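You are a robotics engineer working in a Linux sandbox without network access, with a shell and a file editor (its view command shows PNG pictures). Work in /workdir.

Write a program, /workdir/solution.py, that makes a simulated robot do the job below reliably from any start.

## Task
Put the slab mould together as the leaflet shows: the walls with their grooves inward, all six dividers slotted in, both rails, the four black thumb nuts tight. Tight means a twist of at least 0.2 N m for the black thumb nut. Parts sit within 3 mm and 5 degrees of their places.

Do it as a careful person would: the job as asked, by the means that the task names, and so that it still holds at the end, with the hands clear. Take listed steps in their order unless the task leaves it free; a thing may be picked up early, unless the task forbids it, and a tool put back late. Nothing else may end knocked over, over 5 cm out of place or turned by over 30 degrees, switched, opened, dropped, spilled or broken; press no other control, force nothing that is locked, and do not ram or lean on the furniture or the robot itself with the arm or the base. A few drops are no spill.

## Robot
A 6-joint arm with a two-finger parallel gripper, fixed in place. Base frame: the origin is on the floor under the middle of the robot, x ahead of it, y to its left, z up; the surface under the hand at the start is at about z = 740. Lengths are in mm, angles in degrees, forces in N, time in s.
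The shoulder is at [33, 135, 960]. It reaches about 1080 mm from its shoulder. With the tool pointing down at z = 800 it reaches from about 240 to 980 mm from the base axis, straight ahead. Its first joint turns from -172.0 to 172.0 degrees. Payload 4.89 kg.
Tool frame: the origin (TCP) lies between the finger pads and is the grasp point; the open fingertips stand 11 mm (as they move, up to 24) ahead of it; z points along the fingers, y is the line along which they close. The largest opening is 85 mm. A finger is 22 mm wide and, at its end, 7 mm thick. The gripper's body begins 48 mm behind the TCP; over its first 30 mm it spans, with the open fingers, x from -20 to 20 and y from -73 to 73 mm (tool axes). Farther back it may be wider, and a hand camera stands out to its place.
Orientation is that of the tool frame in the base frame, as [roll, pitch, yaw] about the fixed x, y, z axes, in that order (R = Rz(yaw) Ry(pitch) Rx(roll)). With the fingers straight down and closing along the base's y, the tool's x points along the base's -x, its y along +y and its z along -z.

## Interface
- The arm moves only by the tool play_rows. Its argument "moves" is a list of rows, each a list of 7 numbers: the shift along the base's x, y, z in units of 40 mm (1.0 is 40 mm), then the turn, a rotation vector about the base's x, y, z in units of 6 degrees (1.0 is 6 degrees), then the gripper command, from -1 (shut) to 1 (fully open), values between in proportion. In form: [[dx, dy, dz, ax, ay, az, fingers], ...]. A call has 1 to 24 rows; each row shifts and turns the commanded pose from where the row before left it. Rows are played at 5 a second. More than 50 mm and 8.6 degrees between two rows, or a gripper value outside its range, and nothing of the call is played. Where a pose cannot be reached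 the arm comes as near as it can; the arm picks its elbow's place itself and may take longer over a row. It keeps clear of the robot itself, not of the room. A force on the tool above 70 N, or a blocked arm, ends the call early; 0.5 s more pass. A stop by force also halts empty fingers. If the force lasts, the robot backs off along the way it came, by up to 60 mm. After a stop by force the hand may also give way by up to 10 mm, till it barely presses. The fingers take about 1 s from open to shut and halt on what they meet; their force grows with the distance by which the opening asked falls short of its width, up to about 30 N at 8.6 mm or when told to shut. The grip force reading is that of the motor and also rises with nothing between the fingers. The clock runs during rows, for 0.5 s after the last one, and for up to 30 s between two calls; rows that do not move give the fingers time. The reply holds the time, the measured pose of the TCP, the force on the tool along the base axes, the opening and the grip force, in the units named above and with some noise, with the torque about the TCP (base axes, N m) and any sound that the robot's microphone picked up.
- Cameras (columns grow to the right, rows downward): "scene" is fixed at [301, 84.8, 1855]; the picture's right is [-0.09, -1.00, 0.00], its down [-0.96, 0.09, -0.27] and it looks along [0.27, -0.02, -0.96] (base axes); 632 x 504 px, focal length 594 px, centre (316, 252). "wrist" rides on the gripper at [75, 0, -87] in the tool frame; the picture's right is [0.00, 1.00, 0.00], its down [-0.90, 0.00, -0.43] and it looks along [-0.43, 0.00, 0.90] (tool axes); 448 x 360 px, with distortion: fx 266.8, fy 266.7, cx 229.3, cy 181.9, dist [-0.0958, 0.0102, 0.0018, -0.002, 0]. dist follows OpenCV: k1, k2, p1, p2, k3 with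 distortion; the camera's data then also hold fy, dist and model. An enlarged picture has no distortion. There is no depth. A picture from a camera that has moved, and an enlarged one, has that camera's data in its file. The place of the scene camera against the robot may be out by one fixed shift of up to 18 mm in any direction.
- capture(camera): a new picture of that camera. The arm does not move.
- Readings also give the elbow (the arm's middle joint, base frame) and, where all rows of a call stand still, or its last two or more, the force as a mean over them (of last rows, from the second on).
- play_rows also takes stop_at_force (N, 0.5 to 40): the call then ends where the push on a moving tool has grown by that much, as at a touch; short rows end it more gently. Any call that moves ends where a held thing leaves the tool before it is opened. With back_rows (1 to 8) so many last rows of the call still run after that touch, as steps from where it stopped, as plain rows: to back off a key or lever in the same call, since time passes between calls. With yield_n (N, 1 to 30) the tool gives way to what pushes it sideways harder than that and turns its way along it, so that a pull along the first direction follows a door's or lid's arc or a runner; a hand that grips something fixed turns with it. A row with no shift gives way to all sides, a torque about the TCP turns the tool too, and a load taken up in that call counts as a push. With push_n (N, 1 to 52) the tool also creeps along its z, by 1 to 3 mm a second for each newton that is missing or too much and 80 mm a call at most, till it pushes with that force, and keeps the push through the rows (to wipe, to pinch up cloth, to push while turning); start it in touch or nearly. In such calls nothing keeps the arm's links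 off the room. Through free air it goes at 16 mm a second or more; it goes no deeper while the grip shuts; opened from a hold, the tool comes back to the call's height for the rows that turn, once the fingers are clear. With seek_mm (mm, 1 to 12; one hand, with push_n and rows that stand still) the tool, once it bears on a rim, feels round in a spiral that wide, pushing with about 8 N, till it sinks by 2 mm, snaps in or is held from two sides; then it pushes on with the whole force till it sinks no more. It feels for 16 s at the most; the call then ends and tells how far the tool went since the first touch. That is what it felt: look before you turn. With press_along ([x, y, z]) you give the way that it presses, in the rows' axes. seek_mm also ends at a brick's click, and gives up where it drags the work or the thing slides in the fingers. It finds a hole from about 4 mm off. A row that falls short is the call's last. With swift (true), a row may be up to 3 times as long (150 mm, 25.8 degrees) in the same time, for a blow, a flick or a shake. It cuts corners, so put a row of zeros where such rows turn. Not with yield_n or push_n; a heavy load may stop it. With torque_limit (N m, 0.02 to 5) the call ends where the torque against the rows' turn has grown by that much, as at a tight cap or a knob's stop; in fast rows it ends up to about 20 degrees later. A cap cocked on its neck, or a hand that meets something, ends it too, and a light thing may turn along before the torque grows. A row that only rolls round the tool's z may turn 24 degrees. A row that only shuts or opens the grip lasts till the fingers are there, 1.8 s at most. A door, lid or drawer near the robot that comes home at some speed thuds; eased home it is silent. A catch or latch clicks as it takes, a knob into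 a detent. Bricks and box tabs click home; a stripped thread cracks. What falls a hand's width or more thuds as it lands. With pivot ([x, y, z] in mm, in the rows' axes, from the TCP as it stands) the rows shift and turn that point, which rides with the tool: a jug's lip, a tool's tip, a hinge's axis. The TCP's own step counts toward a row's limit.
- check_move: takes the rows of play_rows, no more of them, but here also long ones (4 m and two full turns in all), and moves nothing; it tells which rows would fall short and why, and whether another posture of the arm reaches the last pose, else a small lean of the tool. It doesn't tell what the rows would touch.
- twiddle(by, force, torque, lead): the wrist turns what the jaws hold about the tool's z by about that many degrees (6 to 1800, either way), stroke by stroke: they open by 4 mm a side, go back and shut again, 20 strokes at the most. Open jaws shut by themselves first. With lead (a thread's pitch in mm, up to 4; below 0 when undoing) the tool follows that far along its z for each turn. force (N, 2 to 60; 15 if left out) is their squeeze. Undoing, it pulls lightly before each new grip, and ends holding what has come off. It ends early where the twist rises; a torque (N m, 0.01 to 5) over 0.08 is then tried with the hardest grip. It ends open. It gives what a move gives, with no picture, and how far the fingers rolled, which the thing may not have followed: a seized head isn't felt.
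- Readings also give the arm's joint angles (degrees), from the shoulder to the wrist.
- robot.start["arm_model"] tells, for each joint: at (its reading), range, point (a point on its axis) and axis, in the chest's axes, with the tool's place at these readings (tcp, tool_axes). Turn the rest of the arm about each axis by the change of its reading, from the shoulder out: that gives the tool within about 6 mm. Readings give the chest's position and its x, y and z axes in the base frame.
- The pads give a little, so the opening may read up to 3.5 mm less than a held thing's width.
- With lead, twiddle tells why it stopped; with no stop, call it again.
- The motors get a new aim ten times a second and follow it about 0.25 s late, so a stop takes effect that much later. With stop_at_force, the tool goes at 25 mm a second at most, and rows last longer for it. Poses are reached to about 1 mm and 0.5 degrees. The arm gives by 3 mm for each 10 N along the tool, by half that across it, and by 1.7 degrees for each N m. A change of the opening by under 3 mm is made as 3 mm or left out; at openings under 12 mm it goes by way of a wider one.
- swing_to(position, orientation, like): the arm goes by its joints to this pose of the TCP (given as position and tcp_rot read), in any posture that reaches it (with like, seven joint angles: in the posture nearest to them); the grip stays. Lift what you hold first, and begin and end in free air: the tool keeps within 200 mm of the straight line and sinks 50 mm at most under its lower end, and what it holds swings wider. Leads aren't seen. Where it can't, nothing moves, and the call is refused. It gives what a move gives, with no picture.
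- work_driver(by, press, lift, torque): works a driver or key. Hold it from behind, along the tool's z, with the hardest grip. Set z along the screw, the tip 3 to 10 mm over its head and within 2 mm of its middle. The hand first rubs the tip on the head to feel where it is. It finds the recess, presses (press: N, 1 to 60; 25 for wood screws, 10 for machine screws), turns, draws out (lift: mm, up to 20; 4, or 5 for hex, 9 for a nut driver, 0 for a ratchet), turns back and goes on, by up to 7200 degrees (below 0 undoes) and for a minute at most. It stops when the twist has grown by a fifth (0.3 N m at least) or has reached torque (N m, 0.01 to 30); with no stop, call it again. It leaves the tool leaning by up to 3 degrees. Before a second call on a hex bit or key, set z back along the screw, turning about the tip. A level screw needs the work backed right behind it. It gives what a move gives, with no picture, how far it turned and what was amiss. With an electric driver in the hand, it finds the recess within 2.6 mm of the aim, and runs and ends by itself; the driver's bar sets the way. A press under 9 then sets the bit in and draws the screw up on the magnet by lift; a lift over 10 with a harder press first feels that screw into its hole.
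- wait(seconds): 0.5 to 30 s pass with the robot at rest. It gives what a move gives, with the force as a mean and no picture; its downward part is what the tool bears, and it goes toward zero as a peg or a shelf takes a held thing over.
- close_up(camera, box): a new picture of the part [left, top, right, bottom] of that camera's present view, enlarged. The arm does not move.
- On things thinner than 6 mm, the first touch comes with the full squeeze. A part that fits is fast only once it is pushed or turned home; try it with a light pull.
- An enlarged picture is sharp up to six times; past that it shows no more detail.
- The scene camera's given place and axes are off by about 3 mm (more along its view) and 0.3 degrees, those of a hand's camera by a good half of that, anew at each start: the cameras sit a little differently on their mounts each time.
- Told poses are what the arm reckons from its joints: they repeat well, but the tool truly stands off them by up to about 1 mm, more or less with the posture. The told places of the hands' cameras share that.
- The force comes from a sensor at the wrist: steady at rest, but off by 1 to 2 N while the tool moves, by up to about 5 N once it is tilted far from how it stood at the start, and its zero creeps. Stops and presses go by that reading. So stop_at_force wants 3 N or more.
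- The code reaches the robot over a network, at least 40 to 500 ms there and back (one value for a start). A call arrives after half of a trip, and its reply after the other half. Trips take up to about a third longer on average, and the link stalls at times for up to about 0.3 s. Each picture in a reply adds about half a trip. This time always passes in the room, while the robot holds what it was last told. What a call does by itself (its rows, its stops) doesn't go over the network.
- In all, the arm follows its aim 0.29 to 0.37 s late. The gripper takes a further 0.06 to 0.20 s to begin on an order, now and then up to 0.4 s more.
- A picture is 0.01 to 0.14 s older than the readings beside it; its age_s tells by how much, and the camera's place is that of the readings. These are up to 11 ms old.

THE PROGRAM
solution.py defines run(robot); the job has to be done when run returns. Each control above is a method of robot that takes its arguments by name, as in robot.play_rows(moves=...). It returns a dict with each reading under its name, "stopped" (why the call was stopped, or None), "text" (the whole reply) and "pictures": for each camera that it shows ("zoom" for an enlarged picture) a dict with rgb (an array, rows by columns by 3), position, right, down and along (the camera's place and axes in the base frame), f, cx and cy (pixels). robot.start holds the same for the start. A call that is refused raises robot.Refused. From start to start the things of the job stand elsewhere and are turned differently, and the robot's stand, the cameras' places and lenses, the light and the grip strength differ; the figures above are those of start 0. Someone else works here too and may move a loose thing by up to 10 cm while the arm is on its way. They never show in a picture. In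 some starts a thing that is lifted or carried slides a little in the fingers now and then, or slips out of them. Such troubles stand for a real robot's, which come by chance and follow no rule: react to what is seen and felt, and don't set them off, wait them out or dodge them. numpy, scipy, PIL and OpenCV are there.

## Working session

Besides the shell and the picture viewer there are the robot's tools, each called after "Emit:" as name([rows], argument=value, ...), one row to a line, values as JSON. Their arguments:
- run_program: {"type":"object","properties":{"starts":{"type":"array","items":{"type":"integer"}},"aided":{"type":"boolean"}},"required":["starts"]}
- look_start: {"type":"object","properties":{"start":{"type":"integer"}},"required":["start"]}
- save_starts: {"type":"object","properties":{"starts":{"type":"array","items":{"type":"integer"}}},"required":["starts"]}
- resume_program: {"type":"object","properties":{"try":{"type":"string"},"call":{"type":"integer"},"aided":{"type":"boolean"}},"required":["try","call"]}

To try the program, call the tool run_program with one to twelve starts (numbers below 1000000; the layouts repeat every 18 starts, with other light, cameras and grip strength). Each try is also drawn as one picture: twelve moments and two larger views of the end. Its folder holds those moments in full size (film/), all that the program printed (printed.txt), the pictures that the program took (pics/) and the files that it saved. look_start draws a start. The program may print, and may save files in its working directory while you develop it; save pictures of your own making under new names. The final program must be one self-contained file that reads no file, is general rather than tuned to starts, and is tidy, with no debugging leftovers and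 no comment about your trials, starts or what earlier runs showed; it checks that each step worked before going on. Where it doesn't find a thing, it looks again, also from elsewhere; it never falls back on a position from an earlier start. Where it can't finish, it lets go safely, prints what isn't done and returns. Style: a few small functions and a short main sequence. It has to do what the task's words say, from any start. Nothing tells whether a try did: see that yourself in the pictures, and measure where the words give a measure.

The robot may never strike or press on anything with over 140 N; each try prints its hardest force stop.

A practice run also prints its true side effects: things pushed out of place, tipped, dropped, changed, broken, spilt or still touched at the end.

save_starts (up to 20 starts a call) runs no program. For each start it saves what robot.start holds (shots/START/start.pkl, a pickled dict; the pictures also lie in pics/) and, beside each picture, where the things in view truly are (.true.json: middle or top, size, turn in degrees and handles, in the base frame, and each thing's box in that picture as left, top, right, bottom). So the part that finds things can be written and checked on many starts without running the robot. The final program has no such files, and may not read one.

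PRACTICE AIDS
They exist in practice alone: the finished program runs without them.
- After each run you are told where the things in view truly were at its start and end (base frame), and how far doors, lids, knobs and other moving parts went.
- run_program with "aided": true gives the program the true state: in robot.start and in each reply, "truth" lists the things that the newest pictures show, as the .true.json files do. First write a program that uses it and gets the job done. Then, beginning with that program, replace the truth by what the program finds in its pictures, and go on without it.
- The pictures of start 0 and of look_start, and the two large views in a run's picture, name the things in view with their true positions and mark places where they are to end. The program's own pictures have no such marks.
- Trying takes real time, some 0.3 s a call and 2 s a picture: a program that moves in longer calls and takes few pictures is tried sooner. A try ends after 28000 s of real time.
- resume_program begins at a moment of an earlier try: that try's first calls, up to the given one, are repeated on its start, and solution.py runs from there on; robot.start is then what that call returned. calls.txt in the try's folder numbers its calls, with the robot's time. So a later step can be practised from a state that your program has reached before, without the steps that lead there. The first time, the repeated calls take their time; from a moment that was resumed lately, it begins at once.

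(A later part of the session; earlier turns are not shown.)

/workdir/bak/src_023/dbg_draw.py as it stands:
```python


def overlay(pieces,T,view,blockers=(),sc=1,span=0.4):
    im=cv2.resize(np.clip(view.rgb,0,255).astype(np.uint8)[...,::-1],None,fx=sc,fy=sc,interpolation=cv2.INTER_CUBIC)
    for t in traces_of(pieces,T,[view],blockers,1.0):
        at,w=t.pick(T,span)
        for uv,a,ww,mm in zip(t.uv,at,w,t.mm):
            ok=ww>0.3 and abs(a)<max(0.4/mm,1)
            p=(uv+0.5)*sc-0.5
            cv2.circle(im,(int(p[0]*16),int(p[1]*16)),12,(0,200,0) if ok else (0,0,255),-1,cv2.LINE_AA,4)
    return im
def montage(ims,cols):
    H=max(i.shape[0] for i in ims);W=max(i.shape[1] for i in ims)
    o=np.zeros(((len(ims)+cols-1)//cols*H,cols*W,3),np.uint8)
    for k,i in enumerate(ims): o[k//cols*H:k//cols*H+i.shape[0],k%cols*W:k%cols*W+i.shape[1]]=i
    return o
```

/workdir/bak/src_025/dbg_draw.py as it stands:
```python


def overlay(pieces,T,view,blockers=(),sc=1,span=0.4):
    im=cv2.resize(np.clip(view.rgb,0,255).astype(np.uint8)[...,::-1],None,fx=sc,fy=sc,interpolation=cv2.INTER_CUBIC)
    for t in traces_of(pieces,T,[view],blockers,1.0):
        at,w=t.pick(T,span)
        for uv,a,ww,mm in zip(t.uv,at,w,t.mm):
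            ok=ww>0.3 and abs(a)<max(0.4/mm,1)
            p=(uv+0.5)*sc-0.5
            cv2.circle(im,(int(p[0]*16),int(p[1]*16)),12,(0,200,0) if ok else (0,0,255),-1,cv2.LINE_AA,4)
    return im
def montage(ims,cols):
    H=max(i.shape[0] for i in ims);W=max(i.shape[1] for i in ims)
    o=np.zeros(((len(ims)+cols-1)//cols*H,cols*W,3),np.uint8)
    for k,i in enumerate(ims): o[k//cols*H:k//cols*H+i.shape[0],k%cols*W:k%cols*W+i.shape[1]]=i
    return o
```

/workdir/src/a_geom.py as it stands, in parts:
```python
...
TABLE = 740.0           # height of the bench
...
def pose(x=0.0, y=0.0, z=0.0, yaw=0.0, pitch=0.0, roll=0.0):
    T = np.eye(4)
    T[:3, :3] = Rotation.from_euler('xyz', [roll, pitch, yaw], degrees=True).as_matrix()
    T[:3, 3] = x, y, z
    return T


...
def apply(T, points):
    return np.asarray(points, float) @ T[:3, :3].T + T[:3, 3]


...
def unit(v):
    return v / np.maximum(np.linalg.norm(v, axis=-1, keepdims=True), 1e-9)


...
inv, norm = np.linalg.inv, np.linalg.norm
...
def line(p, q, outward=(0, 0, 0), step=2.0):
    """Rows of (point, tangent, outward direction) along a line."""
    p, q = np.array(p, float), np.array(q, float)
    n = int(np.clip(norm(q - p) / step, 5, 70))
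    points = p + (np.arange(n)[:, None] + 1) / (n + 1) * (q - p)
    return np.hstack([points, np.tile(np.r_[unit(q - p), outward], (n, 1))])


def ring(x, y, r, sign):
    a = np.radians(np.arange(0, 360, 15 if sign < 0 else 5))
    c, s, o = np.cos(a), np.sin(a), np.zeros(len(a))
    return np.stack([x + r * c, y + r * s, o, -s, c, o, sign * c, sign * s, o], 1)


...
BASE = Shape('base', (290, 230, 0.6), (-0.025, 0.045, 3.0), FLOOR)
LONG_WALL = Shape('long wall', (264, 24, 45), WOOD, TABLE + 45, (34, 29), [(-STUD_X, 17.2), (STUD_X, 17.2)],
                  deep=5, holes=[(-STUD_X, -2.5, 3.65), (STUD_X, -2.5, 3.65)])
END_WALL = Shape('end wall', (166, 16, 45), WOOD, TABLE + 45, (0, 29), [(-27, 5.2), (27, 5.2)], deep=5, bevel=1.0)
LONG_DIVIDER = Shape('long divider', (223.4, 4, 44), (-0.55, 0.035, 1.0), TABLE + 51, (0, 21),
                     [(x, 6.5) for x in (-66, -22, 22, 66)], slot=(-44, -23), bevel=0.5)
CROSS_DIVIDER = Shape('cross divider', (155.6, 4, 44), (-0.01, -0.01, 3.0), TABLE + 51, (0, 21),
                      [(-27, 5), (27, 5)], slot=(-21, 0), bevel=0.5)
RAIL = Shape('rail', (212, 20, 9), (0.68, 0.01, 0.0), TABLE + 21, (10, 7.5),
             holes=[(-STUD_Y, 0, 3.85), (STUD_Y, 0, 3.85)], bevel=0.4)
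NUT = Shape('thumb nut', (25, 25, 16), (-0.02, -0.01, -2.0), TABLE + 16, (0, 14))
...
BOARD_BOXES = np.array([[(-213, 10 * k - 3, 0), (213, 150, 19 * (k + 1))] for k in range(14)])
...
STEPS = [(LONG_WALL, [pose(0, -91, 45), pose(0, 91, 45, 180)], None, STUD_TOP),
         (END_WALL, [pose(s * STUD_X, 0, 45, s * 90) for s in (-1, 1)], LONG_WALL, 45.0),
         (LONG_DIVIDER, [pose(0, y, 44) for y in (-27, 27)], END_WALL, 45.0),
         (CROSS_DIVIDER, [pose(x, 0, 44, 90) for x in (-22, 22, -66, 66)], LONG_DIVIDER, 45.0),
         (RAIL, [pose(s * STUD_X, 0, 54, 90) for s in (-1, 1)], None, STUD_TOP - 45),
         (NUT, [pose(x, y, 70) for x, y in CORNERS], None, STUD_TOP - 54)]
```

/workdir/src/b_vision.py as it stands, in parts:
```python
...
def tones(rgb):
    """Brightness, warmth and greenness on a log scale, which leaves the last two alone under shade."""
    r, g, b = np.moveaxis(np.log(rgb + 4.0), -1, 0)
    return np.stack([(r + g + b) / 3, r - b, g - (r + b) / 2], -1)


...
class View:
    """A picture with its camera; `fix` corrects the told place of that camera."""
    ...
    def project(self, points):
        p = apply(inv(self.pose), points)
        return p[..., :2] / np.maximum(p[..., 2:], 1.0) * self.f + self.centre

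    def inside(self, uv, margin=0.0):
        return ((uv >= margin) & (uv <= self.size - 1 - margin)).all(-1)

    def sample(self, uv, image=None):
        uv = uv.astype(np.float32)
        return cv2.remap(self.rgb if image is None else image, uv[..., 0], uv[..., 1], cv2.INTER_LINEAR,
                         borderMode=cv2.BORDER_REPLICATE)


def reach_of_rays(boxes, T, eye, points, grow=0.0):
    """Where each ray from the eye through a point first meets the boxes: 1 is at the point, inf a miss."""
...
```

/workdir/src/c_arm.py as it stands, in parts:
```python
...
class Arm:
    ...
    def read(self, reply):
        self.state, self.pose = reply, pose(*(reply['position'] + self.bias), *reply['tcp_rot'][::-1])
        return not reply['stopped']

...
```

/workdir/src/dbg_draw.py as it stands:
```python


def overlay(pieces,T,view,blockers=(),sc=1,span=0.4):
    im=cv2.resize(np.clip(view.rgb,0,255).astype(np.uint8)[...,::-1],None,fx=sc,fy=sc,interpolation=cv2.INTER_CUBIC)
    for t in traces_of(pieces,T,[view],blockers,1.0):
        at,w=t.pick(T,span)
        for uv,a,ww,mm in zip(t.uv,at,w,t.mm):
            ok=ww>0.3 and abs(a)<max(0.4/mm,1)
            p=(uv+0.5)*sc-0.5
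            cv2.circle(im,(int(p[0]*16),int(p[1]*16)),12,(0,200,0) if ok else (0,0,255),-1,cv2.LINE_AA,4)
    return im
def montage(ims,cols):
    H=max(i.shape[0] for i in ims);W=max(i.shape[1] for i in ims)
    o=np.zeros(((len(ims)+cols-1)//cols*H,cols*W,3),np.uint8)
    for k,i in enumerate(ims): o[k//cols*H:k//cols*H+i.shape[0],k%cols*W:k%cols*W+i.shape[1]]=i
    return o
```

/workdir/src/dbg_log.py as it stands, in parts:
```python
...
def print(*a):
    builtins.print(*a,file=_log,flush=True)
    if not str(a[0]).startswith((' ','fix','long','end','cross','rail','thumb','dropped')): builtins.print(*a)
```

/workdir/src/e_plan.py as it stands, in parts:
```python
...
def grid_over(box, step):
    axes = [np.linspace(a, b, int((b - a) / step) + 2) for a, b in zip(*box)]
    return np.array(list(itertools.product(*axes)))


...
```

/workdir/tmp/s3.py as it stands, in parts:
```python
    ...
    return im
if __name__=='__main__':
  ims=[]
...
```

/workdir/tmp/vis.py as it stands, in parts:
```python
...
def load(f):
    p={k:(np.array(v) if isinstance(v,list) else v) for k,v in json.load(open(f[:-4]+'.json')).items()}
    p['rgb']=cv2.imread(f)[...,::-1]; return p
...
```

```bash
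cd /workdir && python3 tmp/lg.py runs/026_start12{6,7,8,9} runs/026_start13{0,1}
```

```text
== runs/026_start126
 fix0.33
long wall 0 86.5 g(0,0,8.0) sd2.6 L0.98 g(0,0,8.0) w24.0 h m s8 H(-0.3,2,-1.4|0.86) z1! p0.3 m
long wall 1 177.5 g(0,0,8.0) sd2.4 L0.97 g(0,0,8.0) w24.0 h m s7 h z0.7 p0.5 m
end wall 2 242.0 g(0,0,8.0) sd0.9 L0.91 g(0,0,8.0) w16.0 <stopped in row 5: the held thing left the tool> D([729.0,-276.0,748.0],90,([-9.,-17.]),([323.,100.,-12.]))
end wall 3 315.1 g(0,0,8.0) sd1.1 L0.92 g(0,0,8.0) w16.0 <stopped in row 1: the held thing left the tool> D([913.0,-230.0,762.0],0,([2.,2.]),([279.,285.,2.]))
long divider 4 370.4 g(0,0,7.0) L0.93 g(0,0,7.4) w4.0 <test drop> D([609.0,-163.0,782.0],0,([10.,-208.]),([208.,-19.,22.]))
long divider 5 436.3 g(0,0,8.0) L0.92 g(0,0,8.0) w4.0 <test drop> D([647.0,-301.0,769.0],0,([-2.,-70.]),([347.,18.,9.]))
cross divider 6 500.0 g(0,0,7.9) L0.99 g(0,0,8.0) w4.0 <test drop> D([645.0,-105.0,766.0],90,([25.,-151.]),([151.,18.,6.]))
cross divider 7 563.2 g(0,0,8.0) L1.0 g(0,0,8.0) w4.0 <test drop> D([582.0,-285.0,769.0],0,([-12.,-82.]),([330.,-47.,9.]))
cross divider 8 627.8
== runs/026_start127
 fix0.35
long wall 0 108.0 g(0,0,8.0) sd3.0 L0.97 g(0,0,8.0) <the fingers missed the long wall> D([627.0,364.0,762.0],0,([57.,64.]),([-392.,47.,1.]))
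long wall 1 201.3 g(0,0,8.0) sd2.4 L0.98 g(0,0,8.0) w23.9 <test drop> D([412.0,303.0,762.0],0,([-43.,80.]),([-344.,-171.,2.]))
end wall 2 276.5 g(0,0,8.0) sd0.6 L0.9 g(0,0,8.0) w16.0 <test drop> D([772.0,-289.0,762.0],0,([80.,-94.]),([268.,154.,3.]))
end wall 3 364.0 g(0,0,8.0) sd0.9 L0.91 g(0,0,8.0) w16.0 <test drop> D([875.0,-323.0,762.0],0,([170.,-29.]),([308.,255.,3.]))
long divider 4 437.1 g(0,0,7.2) L0.9 g(0,0,7.4) w4.0 <test drop> D([629.0,-254.0,778.0],39,([53.,-222.]),([225.,13.,19.]))
long divider 5 512.8 g(0,0,8.0) L0.93 g(0,0,8.0) w4.0 <test drop> D([638.0,-254.0,772.0],58,([-25.,-63.]),([225.,22.,13.]))
cross divider 6 587.1 g(0,0,8.0) L0.91 g(0,0,2.7) <the fingers met something> D([619.0,-321.0,769.0],8,([2.,4.]),([291.,-0.,10.]))
cross divider 7 654.3
== runs/026_start128
 fix0.24 <MISSING 1 thumb nut>
long wall 0 86.1 g(0,0,6.6) sd2.6 L0.99 g(0,0,6.6) w24.1 h m s8 h z0.6 p0.7 m
long wall 1 178.1 g(0,0,8.0) sd2.7 L0.98 g(0,0,8.0) w24.1 h m s0 h z42.8! H(1.7,1.6,3|0.99) m s8 H(1.7,1.5,3|1.00) z52! <the long wall does not go in> D([530.0,-244.0,782.0],0,([-6.,-32.]),([-0.,91.,22.]))
end wall 2 291.9 g(0,0,8.0) sd1.4 L0.96 g(0,0,8.0) w16.0 <test drop> D([640.0,-341.0,762.0],0,([139.,-170.]),([80.,213.,2.]))
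end wall 3 355.5 g(0,-12,5.0) sd2.0 L0.98 g(0,-12,5.0) w16.0 <test drop> D([716.0,-539.0,799.0],90,([136.,-92.]),([266.,316.,39.]))
long divider 4 421.6 g(0,0,6.1) L0.54 <the long divider is not where it was> D([706.0,-600.0,769.0],0,([-1.,3.]),([328.,315.,9.]))
long divider 5 474.5 g(8,0,8.0) L0.76 g(8,0,8.0) w4.0 <test drop> D([723.0,-600.0,771.0],57,([141.,-195.]),([325.,332.,11.]))
cross divider 6 539.0 g(0,0,8.0) L0.99 g(0,0,8.0) w4.0 <test drop> D([570.0,-589.0,769.0],0,([64.,-190.]),([336.,179.,9.]))
cross divider 7 603.4
== runs/026_start129
 fix0.26
long wall 0 111.6 g(0,0,8.0) sd2.6 L0.97 g(0,0,8.0) w23.9 H(-0.3,2.3,1.7|0.86) m s4 H(-0.2,2.8,1.9|0.88) z1.4! p0.3 m
long wall 1 218.7 g(0,0,8.0) sd2.8 L0.96 g(0,0,8.0) w23.9 h m s2 h z50.8! h m s2 h z0.1 p0.5 m
end wall 2 321.7 g(0,0,8.0) sd1.1 L0.95 g(0,0,8.0) w16.0 h m s3 h z-0.1 p0.3 m
end wall 3 385.8 g(12,4,6.4) sd0.8 L0.96 g(6,4,5.3) w16.0 h M(-0.4,0.75,0.78) s2 h z0.3 p0.4 m S(0.68 dz1 p0.5)
long divider 4 460.6 g(0,0,7.8) L0.92 g(0,0,7.6) w4.2 h m s2 h z-0.6 p0.1 m
long divider 5 528.5 g(0,0,8.0) L0.93 g(0,0,8.0) w4.2 h M(-0.61,0.14,0.80) s8 h z-0.5 p0.1 m
cross divider 6 611.8 g(0,0,8.0) L0.98 g(0,0,8.0) w4.2 h M(-0.35,0.24,0.80) s6 h z-0.1 p0.2 m
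cross divider 7 693.4 g(0,0,7.8) L0.99 g(0,0,8.0) w4.2 h M(-0.22,0.7,0.69) s8 h z0.5 p-0.3 m S(1.00 dz6 p0.3)
cross divider 8 780.5 g(0,0,7.9) L1.0 g(0,0,8.0) w4.2 h M(-0.17,0.22,0.78) s2 h z0.4 p-0.1 m
cross divider 9 852.2 g(0,0,8.0) L1.0 g(0,0,8.0) w4.2 h M(-0.26,0.59,0.70) s4 h z0.5! p0.1 m
rail 10 929.9 g(0,0,8.0) L0.96 g(0,0,8.0) w20.1 h M(0.04,0.55,0.63) s5 h z0.2 p0.6 m S(0.74 dz-0.7 p-0.7)
rail 11 1007.4 g(8,0,8.0) L0.93 g(8,0,8.0) w20.1 h M(-0.69,0.38,0.72) s8 h z-0.1 p0.2 m S(0.99 dz2.1 p0.4) S(0.84 dz-2.4 p-1.3) S(0.97 dz1.9 p0.3) S(0.71 dz0.4 p0.3) S(0.65 dz-1 p-0.4)
thumb nut 12 1093.7 g(0,0,8.0) L0.93 g(0,0,8.0) w25.8 <test drop> D([545.0,-228.0,812.0],0,([212.,-5.]),([-58.,-29.,52.]))
thumb nut 13 1174.0 g(0,0,8.0) L0.78 g(0,0,8.0) w25.1 <test drop> D([917.0,-276.0,748.0],180,([102.,-20.]),([-387.,-209.,-12.]))
thumb nut 14 1248.4 g(0,8,7.2) L0.82 g(0,8,7.2) w26.2 <test drop> D([695.0,-179.0,748.0],180,([189.,-86.]),([-151.,-157.,-12.]))
thumb nut 15 1328.1 g(0,24,5.1) L0.83 g(0,24,5.1) <the fingers met something> DNone
== runs/026_start130
 fix0.26
long wall 0 88.0 g(0,0,8.0) sd3.3 L0.99 g(0,0,8.0) w24.0 h m s4 h z0.2 p0 m
long wall 1 172.5 g(0,0,8.0) sd2.2 L0.99 g(0,0,8.0) w24.0 h m s8 h z0.5 p0 m
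end wall 2 238.7 g(0,0,8.0) sd1.1 L0.91 g(0,0,8.0) w16.1 H(0.1,-3.3,0.2|0.92) m s7 H(0.1,-3.2,0.2|0.88) z0.4 p0.2 m S(0.64 dz5.8 p0.1)
end wall 3 301.6 g(12,-12,3.0) sd1.5 L0.98 g(12,-12,2.3) w16.1 H(0.5,-5.5,0.6|0.82) m s0 H(0.5,-5.6,0.6|0.80) z0 p-0.1 m
long divider 4 351.7 g(0,0,7.9) L0.94 g(0,0,7.6) w4.1 h M(0.23,0.02,0.66) s8 h z1.3 p-0.1 m
long divider 5 414.2 g(0,0,8.0) L0.93 g(0,0,8.0) w4.1 h M(0.84,0.24,0.70) s1 h z1.8 p0 m
cross divider 6 464.4 g(0,0,7.5) L1.0 g(0,0,7.4) w4.1 h M(-0.13,-0.12,0.80) s3 h z1.2 p0.1 m
cross divider 7 516.9 g(0,0,8.0) L1.0 g(0,0,7.4) w4.1 h M(0.33,0.1,0.78) s3 H(0.1,2,0.1|1.00) z1.1 p0.2 m
cross divider 8 570.0 g(0,0,8.0) L1.0 g(0,0,8.0) w4.1 H(-0.2,-3,0|0.99) m s1 h z1.3 p0.1 m
cross divider 9 619.6 g(0,0,8.0) L1.0 g(0,0,8.0) w4.1 <stopped in row 4: the held thing left the tool> D([626.0,-525.0,769.0],0,([-1.,2.]),([296.,60.,9.]))
rail 10 684.0 g(0,0,8.0) L0.98 g(0,0,8.0) w19.9 <test drop> D([554.0,131.0,744.0],180,([-24.,140.]),([-356.,-39.,-15.]))
rail 11 748.8 g(0,0,8.0) L0.91 g(0,0,8.0) w19.9 <test drop> D([647.0,137.0,756.0],0,([23.,110.]),([-366.,53.,-3.]))
thumb nut 12 812.1 g(0,0,8.0) L0.94 g(0,0,8.0) w25.7 <test drop> D([616.0,17.0,748.0],180,([-14.,143.]),([-245.,27.,-11.]))
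thumb nut 13 875.4 g(0,0,8.0) L0.89 g(0,0,8.0) w25.2 <test drop> DNone
thumb nut 14 919.9 g(0,0,8.0) L0.94 g(0,0,8.0) w25.9 <test drop> D([707.0,-28.0,748.0],180,([154.,209.]),([-204.,120.,-11.]))
thumb nut 15 986.3 g(0,0,8.0) L0.9 g(0,0,8.0) w25.2 <test drop> D([732.0,138.0,748.0],0,([27.,126.]),([-371.,138.,-11.]))
== runs/026_start131
 fix0.44
long wall 0 93.5 g(0,0,8.0) sd2.9 L0.98 g(0,0,8.0) w24.0 h m s4 h z-0.5 p-0.7? <the long wall is not down in its seat> D([640.0,-65.0,782.0],0,([1.,-2.]),([-1.,-89.,22.]))
long wall 1 229.8 g(0,0,8.0) sd2.4 L0.97 g(0,0,8.0) w24.0 <test drop> D([658.0,6.0,803.0],25,([-0.,99.]),([-26.,-158.,43.]))
end wall 2 305.1 g(0,0,8.0) sd0.9 L0.96 g(0,0,8.0) w15.9 <test drop> D([760.0,-418.0,748.0],90,([62.,-174.]),([-84.,275.,-11.]))
end wall 3 375.2 g(12,8,5.9) sd0.9 L0.94 g(12,8,5.3) w15.9 <test drop> D([724.0,-512.0,792.0],23,([95.,-144.]),([-38.,364.,33.]))
long divider 4 441.9 g(0,0,6.5) L0.9 g(0,0,7.1) w4.0 <test drop> D([649.0,-461.0,769.0],0,([1.,-92.]),([31.,306.,10.]))
long divider 5 508.1 g(0,0,8.0) L0.63 g(0,0,8.0) w4.0 <test drop> D([699.0,-475.0,761.0],99,([27.,-66.]),([-17.,325.,2.]))
cross divider 6 574.2 g(0,0,8.0) L0.99 g(0,3,1.6) w4.0 <test drop> D([617.0,-356.0,766.0],54,([-53.,-205.]),([52.,198.,7.]))
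cross divider 7 641.9
```

```bash
cd /workdir
grep -h "lower False" runs/026_start*/log.txt; grep -h -B3 -A12 "long wall 1" runs/026_start128/log.txt | cut -c1-170
cat > tmp/dl.py <<'EOF'
import pickle,glob,sys,os,numpy as np,cv2
sys.path.insert(0,'/workdir')
src=''.join(open(f).read() for f in sorted(glob.glob('/workdir/src/[a-z]_*.py'))+['/workdir/src/dbg_draw.py'])
exec(compile(src,'sol','exec'))
np.set_printoptions(suppress=True,linewidth=200,precision=2)
SH={s.name:s for s,*_ in STEPS}
def mk(d,r):
    v=View.__new__(View); v.rgb=cv2.imdecode(d['rgb'],1).astype(np.float32); v.grey=r['grey']; v.fix=r['fix']; v.told=d['told']; v.f=d['f']; v.centre=d['centre']; v.size=np.array(v.rgb.shape[1::-1]); return v
def recs(pat='/workdir/runs/026_start*/log.pkl'):
    for f in sorted(glob.glob(pat)):
        for k,r in enumerate(pickle.load(open(f,'rb'))):
            r['id']='%s.%d'%(f.split('start')[1].split('/')[0],k); yield r
EOF
cat > tmp/v1.py <<'EOF'
exec(open('/workdir/tmp/dl.py').read())
ims=[]
for r in recs():
    if r['truth'] and r['close'] and (r['truth']['tilt']>9 or r['name']=='thumb nut'):
        im=cv2.imdecode(r['close'][0]['rgb'],1)[...,::-1]; im=cv2.resize(im,(280,224),interpolation=cv2.INTER_AREA)
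        cv2.putText(im,'%s %s %d'%(r['id'],r['name'],r['truth']['tilt']),(3,14),0,0.45,(0,0,255),1); ims.append(im)
print(len(ims)); cv2.imwrite('tmp/o.png',montage(ims,6))
EOF
python3 tmp/v1.py
```

```text
  lower False [-0.01  0.09 -0.03] [-0.21 -0.26  0.74] [-0.3, -1.2, 0.2] [-0.03, -0.13, 0.0]
  lower False [-0.23 -0.11 -0.08] [0.45 0.12 1.01] [-0.1, 0.1, 1.8] [0.34, 0.07, 0.02]
  lower False [-0.49  0.12 -0.03] [ 0.43  0.53 42.82] [0.0, -0.1, 0.1] [0.02, -0.04, 0.02]
  lower False [ 0.04  0.05 -0.04] [ 0.53  0.15 52.04] [-0.8, 0.1, 1.2] [0.11, -0.06, 0.05]
  lower False [-0.41 -0.35 -0.04] [ 0.02 -0.24  1.45] [0.5, 0.5, 1.1] [-0.18, -0.07, 0.02]
  lower False [-0.2  -0.06  0.02] [ 0.13  0.03 50.78] [-0.5, -0.2, -1.9] [0.02, -0.08, 0.0]
  lower False [-0.04 -0.1   0.06] [-0.2   0.16  0.45] [0.8, -0.3, 0.4] [0.0, 0.06, 0.02]
  press False 0.7
  mould [-0.06  0.17  0.27 -0.   -0.    0.02] 0.99 4
  seen long wall [ -0.13 -90.7   45.01] 0.08 0.95 [ 0.1 -0.   0.6 -0.   0.  -0. ] 0.95
long wall 1 178.1
  grip 0 34 0 0 8.0 True
  sides [-3.43, -0.7]
  loose [ 0.22 -0.05 -0.22  0.06 -0.03  0.04] [0.98] 3
  grip 0 34 0 0 8.0 True
  closed 24.1 [-1.1, -0.3, 0.7] 36.9 [-0.   -0.1  -0.5   0.12 -0.15  0.36]
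  held [ 0.19  0.34  0.03 -0.    0.15 -0.12] 0.96 24.1 201.6
  mould [ 0.22 -0.18 -0.26  0.   -0.    0.  ] 0.98 4
  settle [-0.08 -0.03 -0.1  -0.08 -0.01 -0.08] 0
  held [ 0.19  0.37 -0.09 -0.    0.13 -0.11] 1.0 24.1 207.2
  lower False [-0.49  0.12 -0.03] [ 0.43  0.53 42.82] [0.0, -0.1, 0.1] [0.02, -0.04, 0.02]
  held [ 1.7   0.28  1.62 -0.    3.02 -0.01] 0.99 24.1 215.9
  mould [-0.19  1.06 -0.06  0.   -0.01  0.01] 0.99 4
31
```

View /workdir/tmp/o.png

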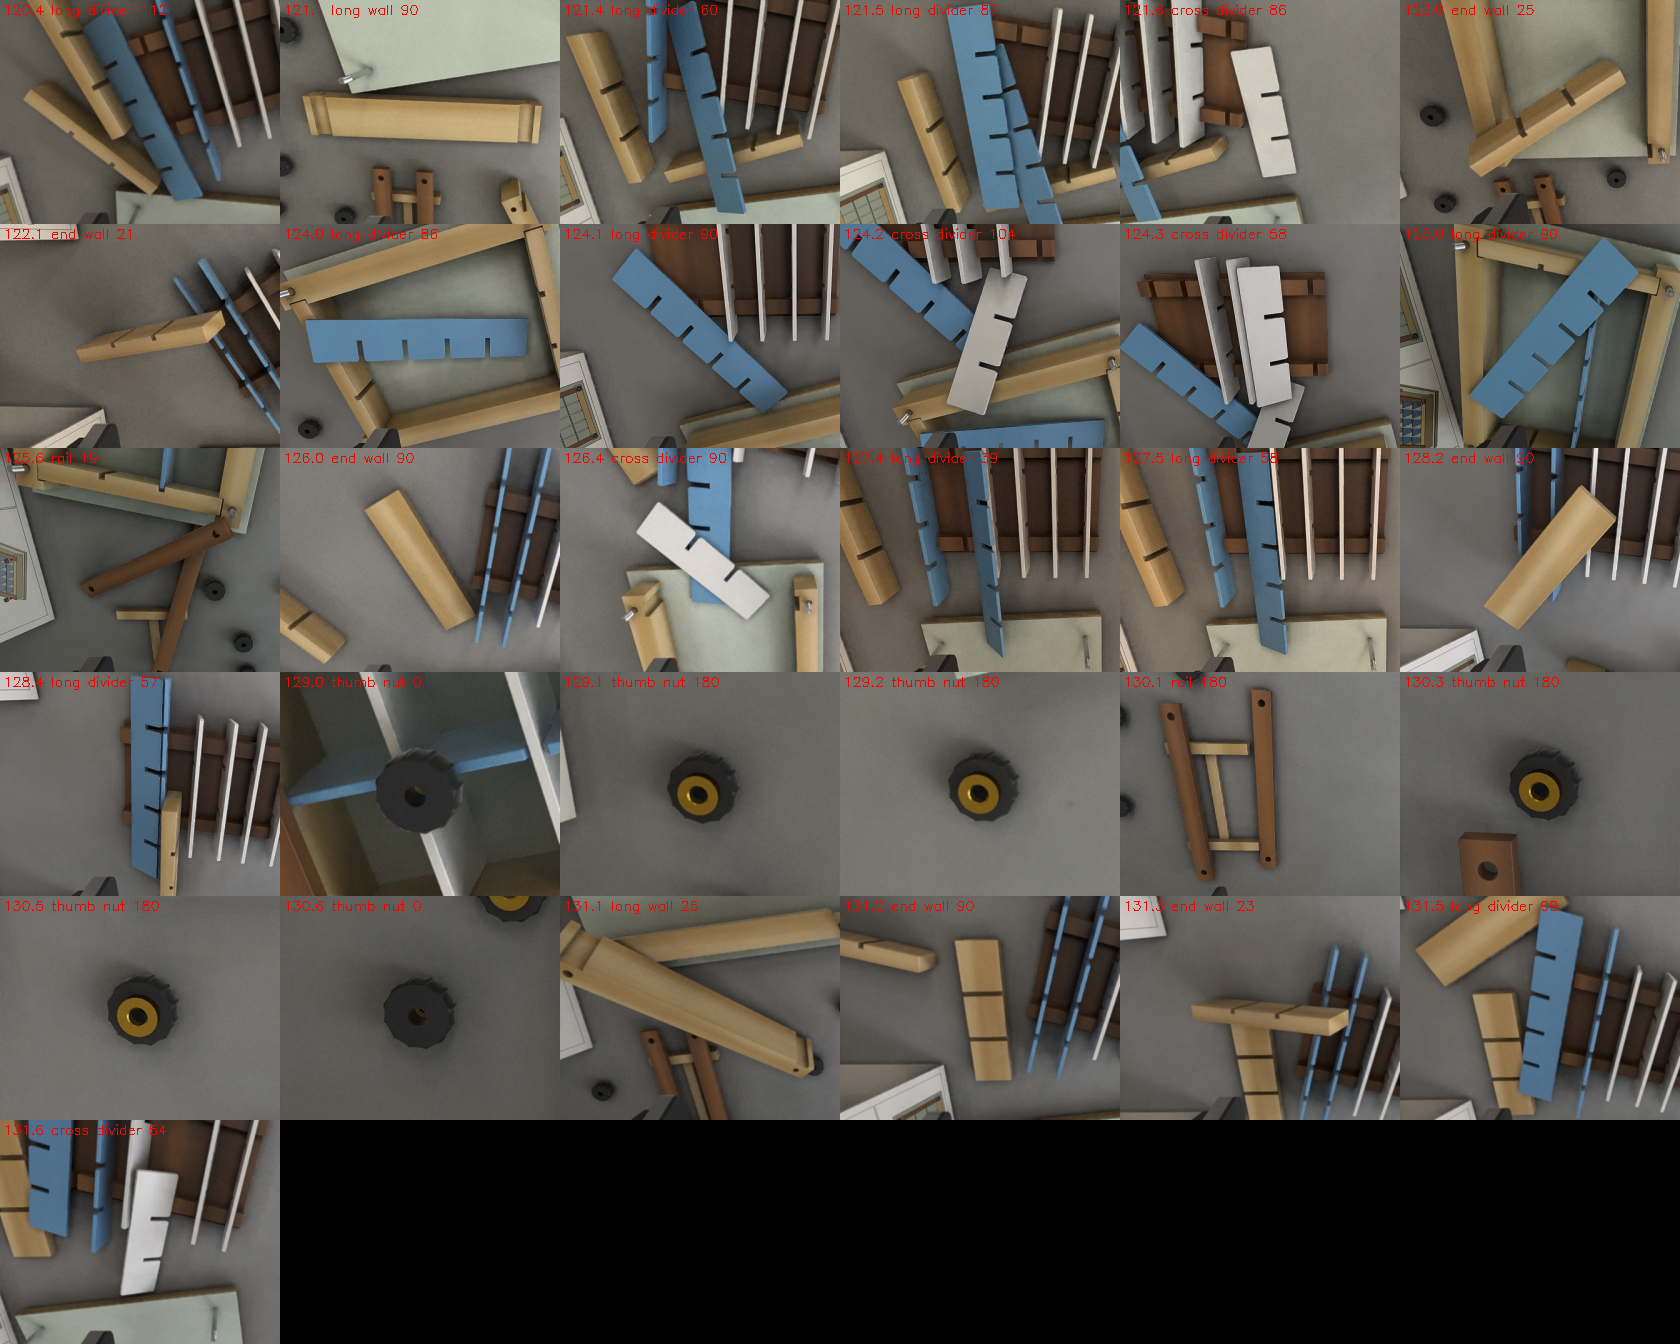

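```bash
cd /workdir && cat > tmp/v2.py <<'EOF'
exec(open('/workdir/tmp/dl.py').read())
import collections
S=collections.defaultdict(list)
for r in recs():
    if not r['id'].endswith('.0'): continue
    views=[mk(d,r) for d in r['views']]
    things=[(SH[n],T) for n,T in r['loose']]+[(SH[n],r['base']@T) for n,T in r['placed']]+[(BASE,r['base'])]
    for v in views:
        eye=v.pose[:3,3]; t=tones(v.rgb)-v.grey
        S['all'].append(t[::9,::9].reshape(-1,3))
        for s,T in things:
            a,b,h=s.size/[2,2,1]
            if s is NUT: a=b=8
            for nm,pts in (('top',[(x,y,0) for x in np.linspace(-a*.8,a*.8,9) for y in (-b*.3,b*.3)]),('side',[(x,y,z) for x in np.linspace(-a*.8,a*.8,9) for y in (-b,b) for z in (-.25*h,-.55*h)])):
                if s in(NUT,BASE) and nm=='side': continue
                P=apply(T,pts); uv=v.project(P); ok=v.inside(uv,3)
                for s2,T2 in things: ok&=reach_of_rays(s2.boxes,T2,eye,P,0 if s2 is s else 2)>(.998 if s2 is s else 1)
                if nm=='side': ok&=abs(unit(eye-P)@T[:3,1])>.15
                if ok.any(): S[s.name+' '+nm].append(v.sample(uv[ok][None],t.astype(np.float32))[0])
    print(r['id'],r['grey'],end=' ')
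print()
for k,v in sorted(S.items()):
    v=np.vstack(v); print('%-20s'%k,len(v),*[np.percentile(v[:,i],[3,15,50,85,97]) for i in range(3)])
EOF
python3 tmp/v2.py
```

```text
120.0 [4.86 0.11 0.02] 121.0 [4.82 0.1  0.03] 122.0 [4.87 0.12 0.02] 123.0 [5.02 0.06 0.02] 124.0 [4.84 0.06 0.01] 125.0 [4.6  0.03 0.03] 126.0 [4.99 0.04 0.01] 127.0 [4.83 0.18 0.01] 128.0 [4.95 0.02 0.  ] 129.0 [4.83 0.07 0.02] 130.0 [4.85 0.05 0.01] 131.0 [4.86 0.04 0.01] 
all                  86400 [-1.17 -0.5  -0.12  0.17  0.38] [-0.2  -0.03  0.01  0.11  0.56] [-0.03 -0.01 -0.    0.04  0.08]
base top             586 [-0.65 -0.15  0.15  0.25  0.31] [-0.57 -0.02  0.01  0.05  0.48] [0.03 0.03 0.04 0.05 0.08]
cross divider side   439 [-1.07 -0.82 -0.57 -0.3  -0.1 ] [-0.14 -0.08  0.05  0.11  0.15] [-0.04 -0.02 -0.    0.01  0.03]
cross divider top    567 [0.23 0.3  0.38 0.47 0.58] [-0.04 -0.03 -0.01 -0.    0.01] [-0.02 -0.01 -0.01 -0.   -0.  ]
end wall side        305 [-1.08 -0.85 -0.44 -0.1   0.12] [-0.59  0.34  0.47  0.56  0.6 ] [0.05 0.06 0.08 0.1  0.11]
end wall top         467 [-0.19 -0.06  0.06  0.15  0.22] [-0.59  0.35  0.41  0.49  0.56] [0.04 0.05 0.06 0.08 0.09]
long divider side    215 [-1.42 -1.1  -0.77 -0.45  0.06] [-0.65 -0.57 -0.47 -0.29 -0.14] [-0.07 -0.03  0.02  0.05  0.07]
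long divider top     348 [-1.13 -0.69 -0.07  0.11  0.19] [-0.6  -0.54 -0.47 -0.37 -0.03] [-0.05 -0.    0.03  0.05  0.06]
long wall side       638 [-0.88 -0.7  -0.45 -0.13  0.09] [-0.29  0.33  0.45  0.58  0.67] [0.04 0.06 0.07 0.1  0.12]
long wall top        869 [-0.18 -0.06  0.04  0.16  0.28] [0.34 0.38 0.48 0.55 0.59] [0.04 0.06 0.08 0.1  0.11]
rail side            461 [-1.46 -1.15 -0.91 -0.66 -0.22] [0.38 0.49 0.7  0.86 1.05] [-0.04 -0.02  0.02  0.06  0.1 ]
rail top             609 [-0.65 -0.58 -0.5  -0.39 -0.22] [0.52 0.61 0.68 0.74 0.78] [-0.03 -0.01  0.    0.02  0.04]
thumb nut top        1090 [-2.39 -1.69 -1.1  -0.92 -0.58] [-0.09 -0.06 -0.02  0.06  0.23] [-0.09 -0.05 -0.02 -0.    0.04]
```

```bash
cd /workdir && cat > tmp/fa.py <<'EOF'
exec(open('/workdir/tmp/dl.py').read())
import time
def twists(d):
    T=np.tile(np.eye(4),(len(d),1,1)); T[:,:3,:3]=Rotation.from_rotvec(d[:,3:],degrees=True).as_matrix(); T[:,:3,3]=d[:,:3]; return T
RANGE={LONG_WALL:((-1.3,.22,.03),(1,.9,.2)),END_WALL:((-1.3,.22,.03),(1,.9,.2)),LONG_DIVIDER:((-2,-1,-.15),(1,-.22,.15)),
       CROSS_DIVIDER:((.2,-.14,-.06),(2,.14,.016)),RAIL:((-1.3,.45,-.08),(.1,1.2,.055)),NUT:((-4,-.25,-.15),(-.6,.25,.08))}
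BRASS=((-1.3,.9,.05),(1,3,1))
def within(t,low,high): return np.clip((np.minimum(t-low,high-t)/(0.12,0.1,0.015)).min(-1),-1,1).astype(np.float32)
def skin_of(shape):
    """rows (point, normal*area) per class; about the middle"""
    half=shape.size/2
    if shape is NUT:
        r=ring(0,0,1,-1)[::2]; c=r[:,:3]; Z=np.array([0,0,1.])
        own=[np.hstack([c*q+Z*z,np.tile(Z*s*q*0.52*w,(12,1))]) for q,z,s,w in ((6,8,1,4),(10,8,1,4),(10.5,-3,-1,4))]+[np.hstack([c*12+Z*z,c*6.3*5.5]) for z in (0,5)]
        edge=[np.hstack([c*12.5+Z*z,n]) for z,s in ((8,1),(-3,-1)) for n in (c*3,np.tile(Z*s*3,(12,1)))]
        return np.vstack(own),np.vstack(edge),np.hstack([c*5.5-8*Z,np.tile(-Z*30,(12,1))])
    own,edge=[],[]
    counts=np.ceil(shape.size/(12,9,9)).astype(int)
    for axis in range(3):
        for s in (-1,1):
            n=np.eye(3)[axis]*s; cs=np.where(n,1,counts)
            P=np.array(list(itertools.product(*[(np.arange(c)+.5)/c*2-1 for c in cs])))+n
            own.append(np.hstack([P*half,np.tile(n*shape.size.prod()/shape.size[axis]/len(P),(len(P),1))]))
            for b in range(3):
                if b!=axis and axis:
                    a=3-axis-b; c=max(counts[a]//2,1)
                    for s2 in (-1,1):
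                        Q=np.tile(n+np.eye(3)[b]*s2,(c,1)); Q[:,a]=(np.arange(c)+.5)/c*2-1
                        edge.append(np.hstack([Q*half,np.tile(n*shape.size[a]/c,(c,1))]))
    return np.vstack(own),np.vstack(edge)
def cover(view,things,grow):
    mask=np.zeros(view.rgb.shape[:2],np.uint8)
    for boxes,T in things:
        for box in boxes:
            cv2.fillConvexPoly(mask,cv2.convexHull(view.project(apply(T,grid_over(box+[[-grow],[grow]],999))).clip(-3000,3000).astype(np.int32)),1)
    return mask>0
def evidence(shape,view,alike,others):
    t=(tones(cv2.GaussianBlur(view.rgb,(0,0),0.7))-view.grey).astype(np.float32)
    own=within(t,*RANGE[shape]); same=cover(view,alike,2.5); hid=cover(view,others,0)
    own[hid]=np.maximum(own[hid],-.4); own[same]=np.minimum(np.maximum(own[same],-.4),-.05)
    edge=np.minimum((cv2.morphologyEx(t,cv2.MORPH_GRADIENT,np.ones((3,3)))*(1,1,0)).max(-1)/.35,1).astype(np.float32)
    edge[same|cover(view,others,1.5)]*=.4
    return [own,edge-.2]+([within(t,*BRASS)] if shape is NUT else [])
EW=3.
def merit(shape,skin,P,views,maps):
    total=0
    for view,layers in zip(views,maps):
        M=(inv(view.pose)@P).astype(np.float32); eye=-(M[:,None,:3,3]@M[:,:3,:3])[:,0]
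        for k,(rows,layer) in enumerate(zip(skin,layers)):
            rows=rows.astype(np.float32)
            p=M[:,:3,:3]@rows[:,:3].T+M[:,:3,3:]
            seen=cv2.remap(layer,p[:,0]/p[:,2]*np.float32(view.f)+np.float32(view.centre[0]),p[:,1]/p[:,2]*np.float32(view.f)+np.float32(view.centre[1]),cv2.INTER_LINEAR)
            facing=np.maximum(eye@rows[:,3:].T-(rows[:,:3]*rows[:,3:]).sum(1),0)/norm(eye,axis=1)[:,None]
            if k==0 and shape is CROSS_DIVIDER: seen=np.where(seen<0,seen*np.clip(P[:,2,:3]@unit(rows[:,3:]).T,.15,1)**2,seen)
            if k==1: facing=np.minimum(facing,.3*norm(rows[:,3:],axis=1))/.3*EW
            total=total+(seen*facing).sum(1)
    low=P[:,2,3]-(abs(P[:,2,:3])@(shape.size/2) if shape is not NUT else 8)
    return total/len(views)-np.maximum(TABLE-1-low,0)*shape.size[0]
def anneal(shape,skin,P,views,maps,scales,rng,keep=40,n=600):
    turn=np.degrees(2/np.array([max(shape.size[1:]),shape.size[0],shape.size[0]]))
    for s in scales:
        m=merit(shape,skin,P,views,maps); best=P[np.argsort(-m)[:keep]]
        d=rng.normal(size=(n,6))*np.r_[1.5,1,1,turn]*s*rng.uniform(0,1,(n,6))**2*2
        P=np.concatenate([best,best[rng.integers(len(best),size=n)]@twists(d)])
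    return best[0],m.max()
def hunt(shape,views,near,radius,alike,others,rng):
    maps=[evidence(shape,v,alike,others) for v in views]; skin=skin_of(shape)
    spots=np.r_[near[:2],TABLE]+rng.uniform((-radius,-radius,2),(radius,radius,90),(200,1000,3))
    like=sum(cv2.remap(cv2.dilate(m[0],np.ones((3,3)))*1,*v.project(spots).astype(np.float32).transpose(2,0,1),cv2.INTER_LINEAR) for v,m in zip(views,maps))
    seeds=spots.reshape(-1,3)[np.argsort(-like.ravel())[:600 if shape is not NUT else 60]]; res=[]
    for trial in range(3):
        P=np.tile(np.eye(4),(3000,1,1)); P[:,:3,3]=seeds[rng.integers(len(seeds),size=3000)]
        P[:,:3,:3]=Rotation.from_euler('xyz',rng.uniform((-180,-25,-180),(180,25,180),(3000,3)),degrees=True).as_matrix()
        res.append(anneal(shape,skin,P,views,maps,np.geomspace(14 if shape is not NUT else 5,.7,22),rng))
    return max(res,key=lambda r:r[1])+(maps,[round(float(r[1])) for r in res])
def known(r,shape):
    things=[(SH[n],T) for n,T in r['loose']]+[(SH[n],r['base']@T) for n,T in r['placed']]
    box=lambda s:np.array([[s.size*(-.5,-.5,-1),s.size*(.5,.5,0)]])
    alike=[(box(s),T) for s,T in things if s.colour==shape.colour]+[(BOARD_BOXES[::3],r['board'])]
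    if shape in (RAIL,): alike+=[(b,T) for b,T in r['stands'] if b[0,1,2]==20]
    return alike,[(box(s),T) for s,T in things if s.colour!=shape.colour]
def draw(shape,P,v,layer=None):
    im=np.clip(v.rgb[...,::-1],0,255).astype(np.uint8).copy() if layer is None else cv2.cvtColor((layer*127+128).astype(np.uint8),cv2.COLOR_GRAY2BGR)
    C=grid_over(np.array([-shape.size/2,shape.size/2]),999); uv=v.project(apply(P,C))
    for i,j in itertools.combinations(range(8),2):
        if (C[i]!=C[j]).sum()==1: cv2.line(im,tuple(int(x) for x in uv[i]),tuple(int(x) for x in uv[j]),(0,0,255),1)
    return im
if __name__=='__main__':
    rng=np.random.default_rng(0); prev=[]; ims=[]; bad=0
    for r in recs():
        t=r['truth']; shape=SH[r['name']]
        if r['id'].endswith('.0'): prev=[]
        if not t: continue
        views=[mk(d,r) for d in r['views']]; alike,others=known(r,shape); t0=time.time()
        box=lambda s:np.array([[-s.size/2,s.size/2]])
        alike+=[(box(s),P) for s,P in prev if s.colour==shape.colour]; others+=[(box(s),P) for s,P in prev if s.colour!=shape.colour]
        near=np.array(t['centre'])+rng.uniform(-70,70,3)
        P,m,maps,ms=hunt(shape,views,near,130,alike,others,rng); t1=time.time()-t0; e1=P[:3,3]-t['centre']
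        close=[mk(d,r) for d in r['close']]; both=close
        maps2=[evidence(shape,v,alike,others) for v in both]
        P2,m2=anneal(shape,skin_of(shape),P[None],both,maps2,np.geomspace(6,.3,18),rng); e2=P2[:3,3]-t['centre']
        tilt=np.degrees(np.arccos(P2[2,2])); dt=min(abs(tilt-t['tilt']),abs(180-tilt-t['tilt']) if shape is not NUT else 999)
        prev.append((shape,P2)); fail=norm(e2)>4 or dt>8; bad+=fail
        if fail or '-v' in sys.argv: print(r['id'],shape.name,t['tilt'],e1.round(),ms,'|',e2.round(1),round(dt),round(m2),'%.1fs'%t1,'FAIL'*int(fail),flush=True)
        if fail:
            k=int(np.argmin([norm(v.project(t['centre'])-v.centre) for v in views]))
            for im in (draw(shape,P,views[k],maps[k][0]),draw(shape,P2,close[0])):
                im=cv2.resize(im,(300,240),interpolation=cv2.INTER_AREA); cv2.putText(im,r['id'],(3,14),0,0.5,(0,255,255),1); ims.append(im)
    print('bad',bad); cv2.imwrite('/workdir/tmp/o.png',montage(ims[:36],6))
EOF
timeout 570 python3 tmp/fa.py
```

```text
121.5 long divider 87 [ 4.  7. -9.] [3717, 3719, 3722] | [  2.2  -0.5 -11.7] 24 9118 1.6s FAIL
124.4 cross divider 8 [ 7.  1. -0.] [705, 703, 700] | [ 6.6 -1.1 -0.1] 1 642 1.3s FAIL
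125.6 rail 19 [-26.  95.  56.] [169, 169, 181] | [-40.7 102.   73.2] 66 -725 1.5s FAIL
127.0 long wall 0 [ 0. -2.  1.] [7171, 7172, 7170] | [0.9 6.5 0.7] 0 7463 3.0s FAIL
127.5 long divider 58 [ 4.  0. -6.] [2259, 2196, 2194] | [ 2.8 -0.2 -3.3] 6 2726 1.7s FAIL
128.0 long wall 0 [2. 1. 1.] [6999, 6998, 6996] | [-0.3 -9.6  0.4] 0 7457 2.1s FAIL
128.4 long divider 57 [ 2.  2. 12.] [920, 888, 922] | [ 2.   3.9 -6.7] 10 6642 1.9s FAIL
129.0 thumb nut 0 [-100.  -33.  -20.] [326, 326, 326] | [-92.5 -34.2 -24.4] 30 0 1.2s FAIL
129.2 thumb nut 180 [-146.  -50.   64.] [368, 368, 368] | [-146.3  -49.7   63.8] 132 0 1.0s FAIL
130.3 thumb nut 180 [ -39. -158.   35.] [468, 468, 468] | [ -39.1 -158.2   34.8] 153 0 0.7s FAIL
130.5 thumb nut 180 [-132. -157.   42.] [404, 426, 424] | [-132.2 -156.8   41.5] 148 0 0.7s FAIL
130.6 thumb nut 0 [-41. -46.  -1.] [289, 360, 289] | [-39.3 -42.4  -0.2] 171 299 0.8s FAIL
bad 12
```

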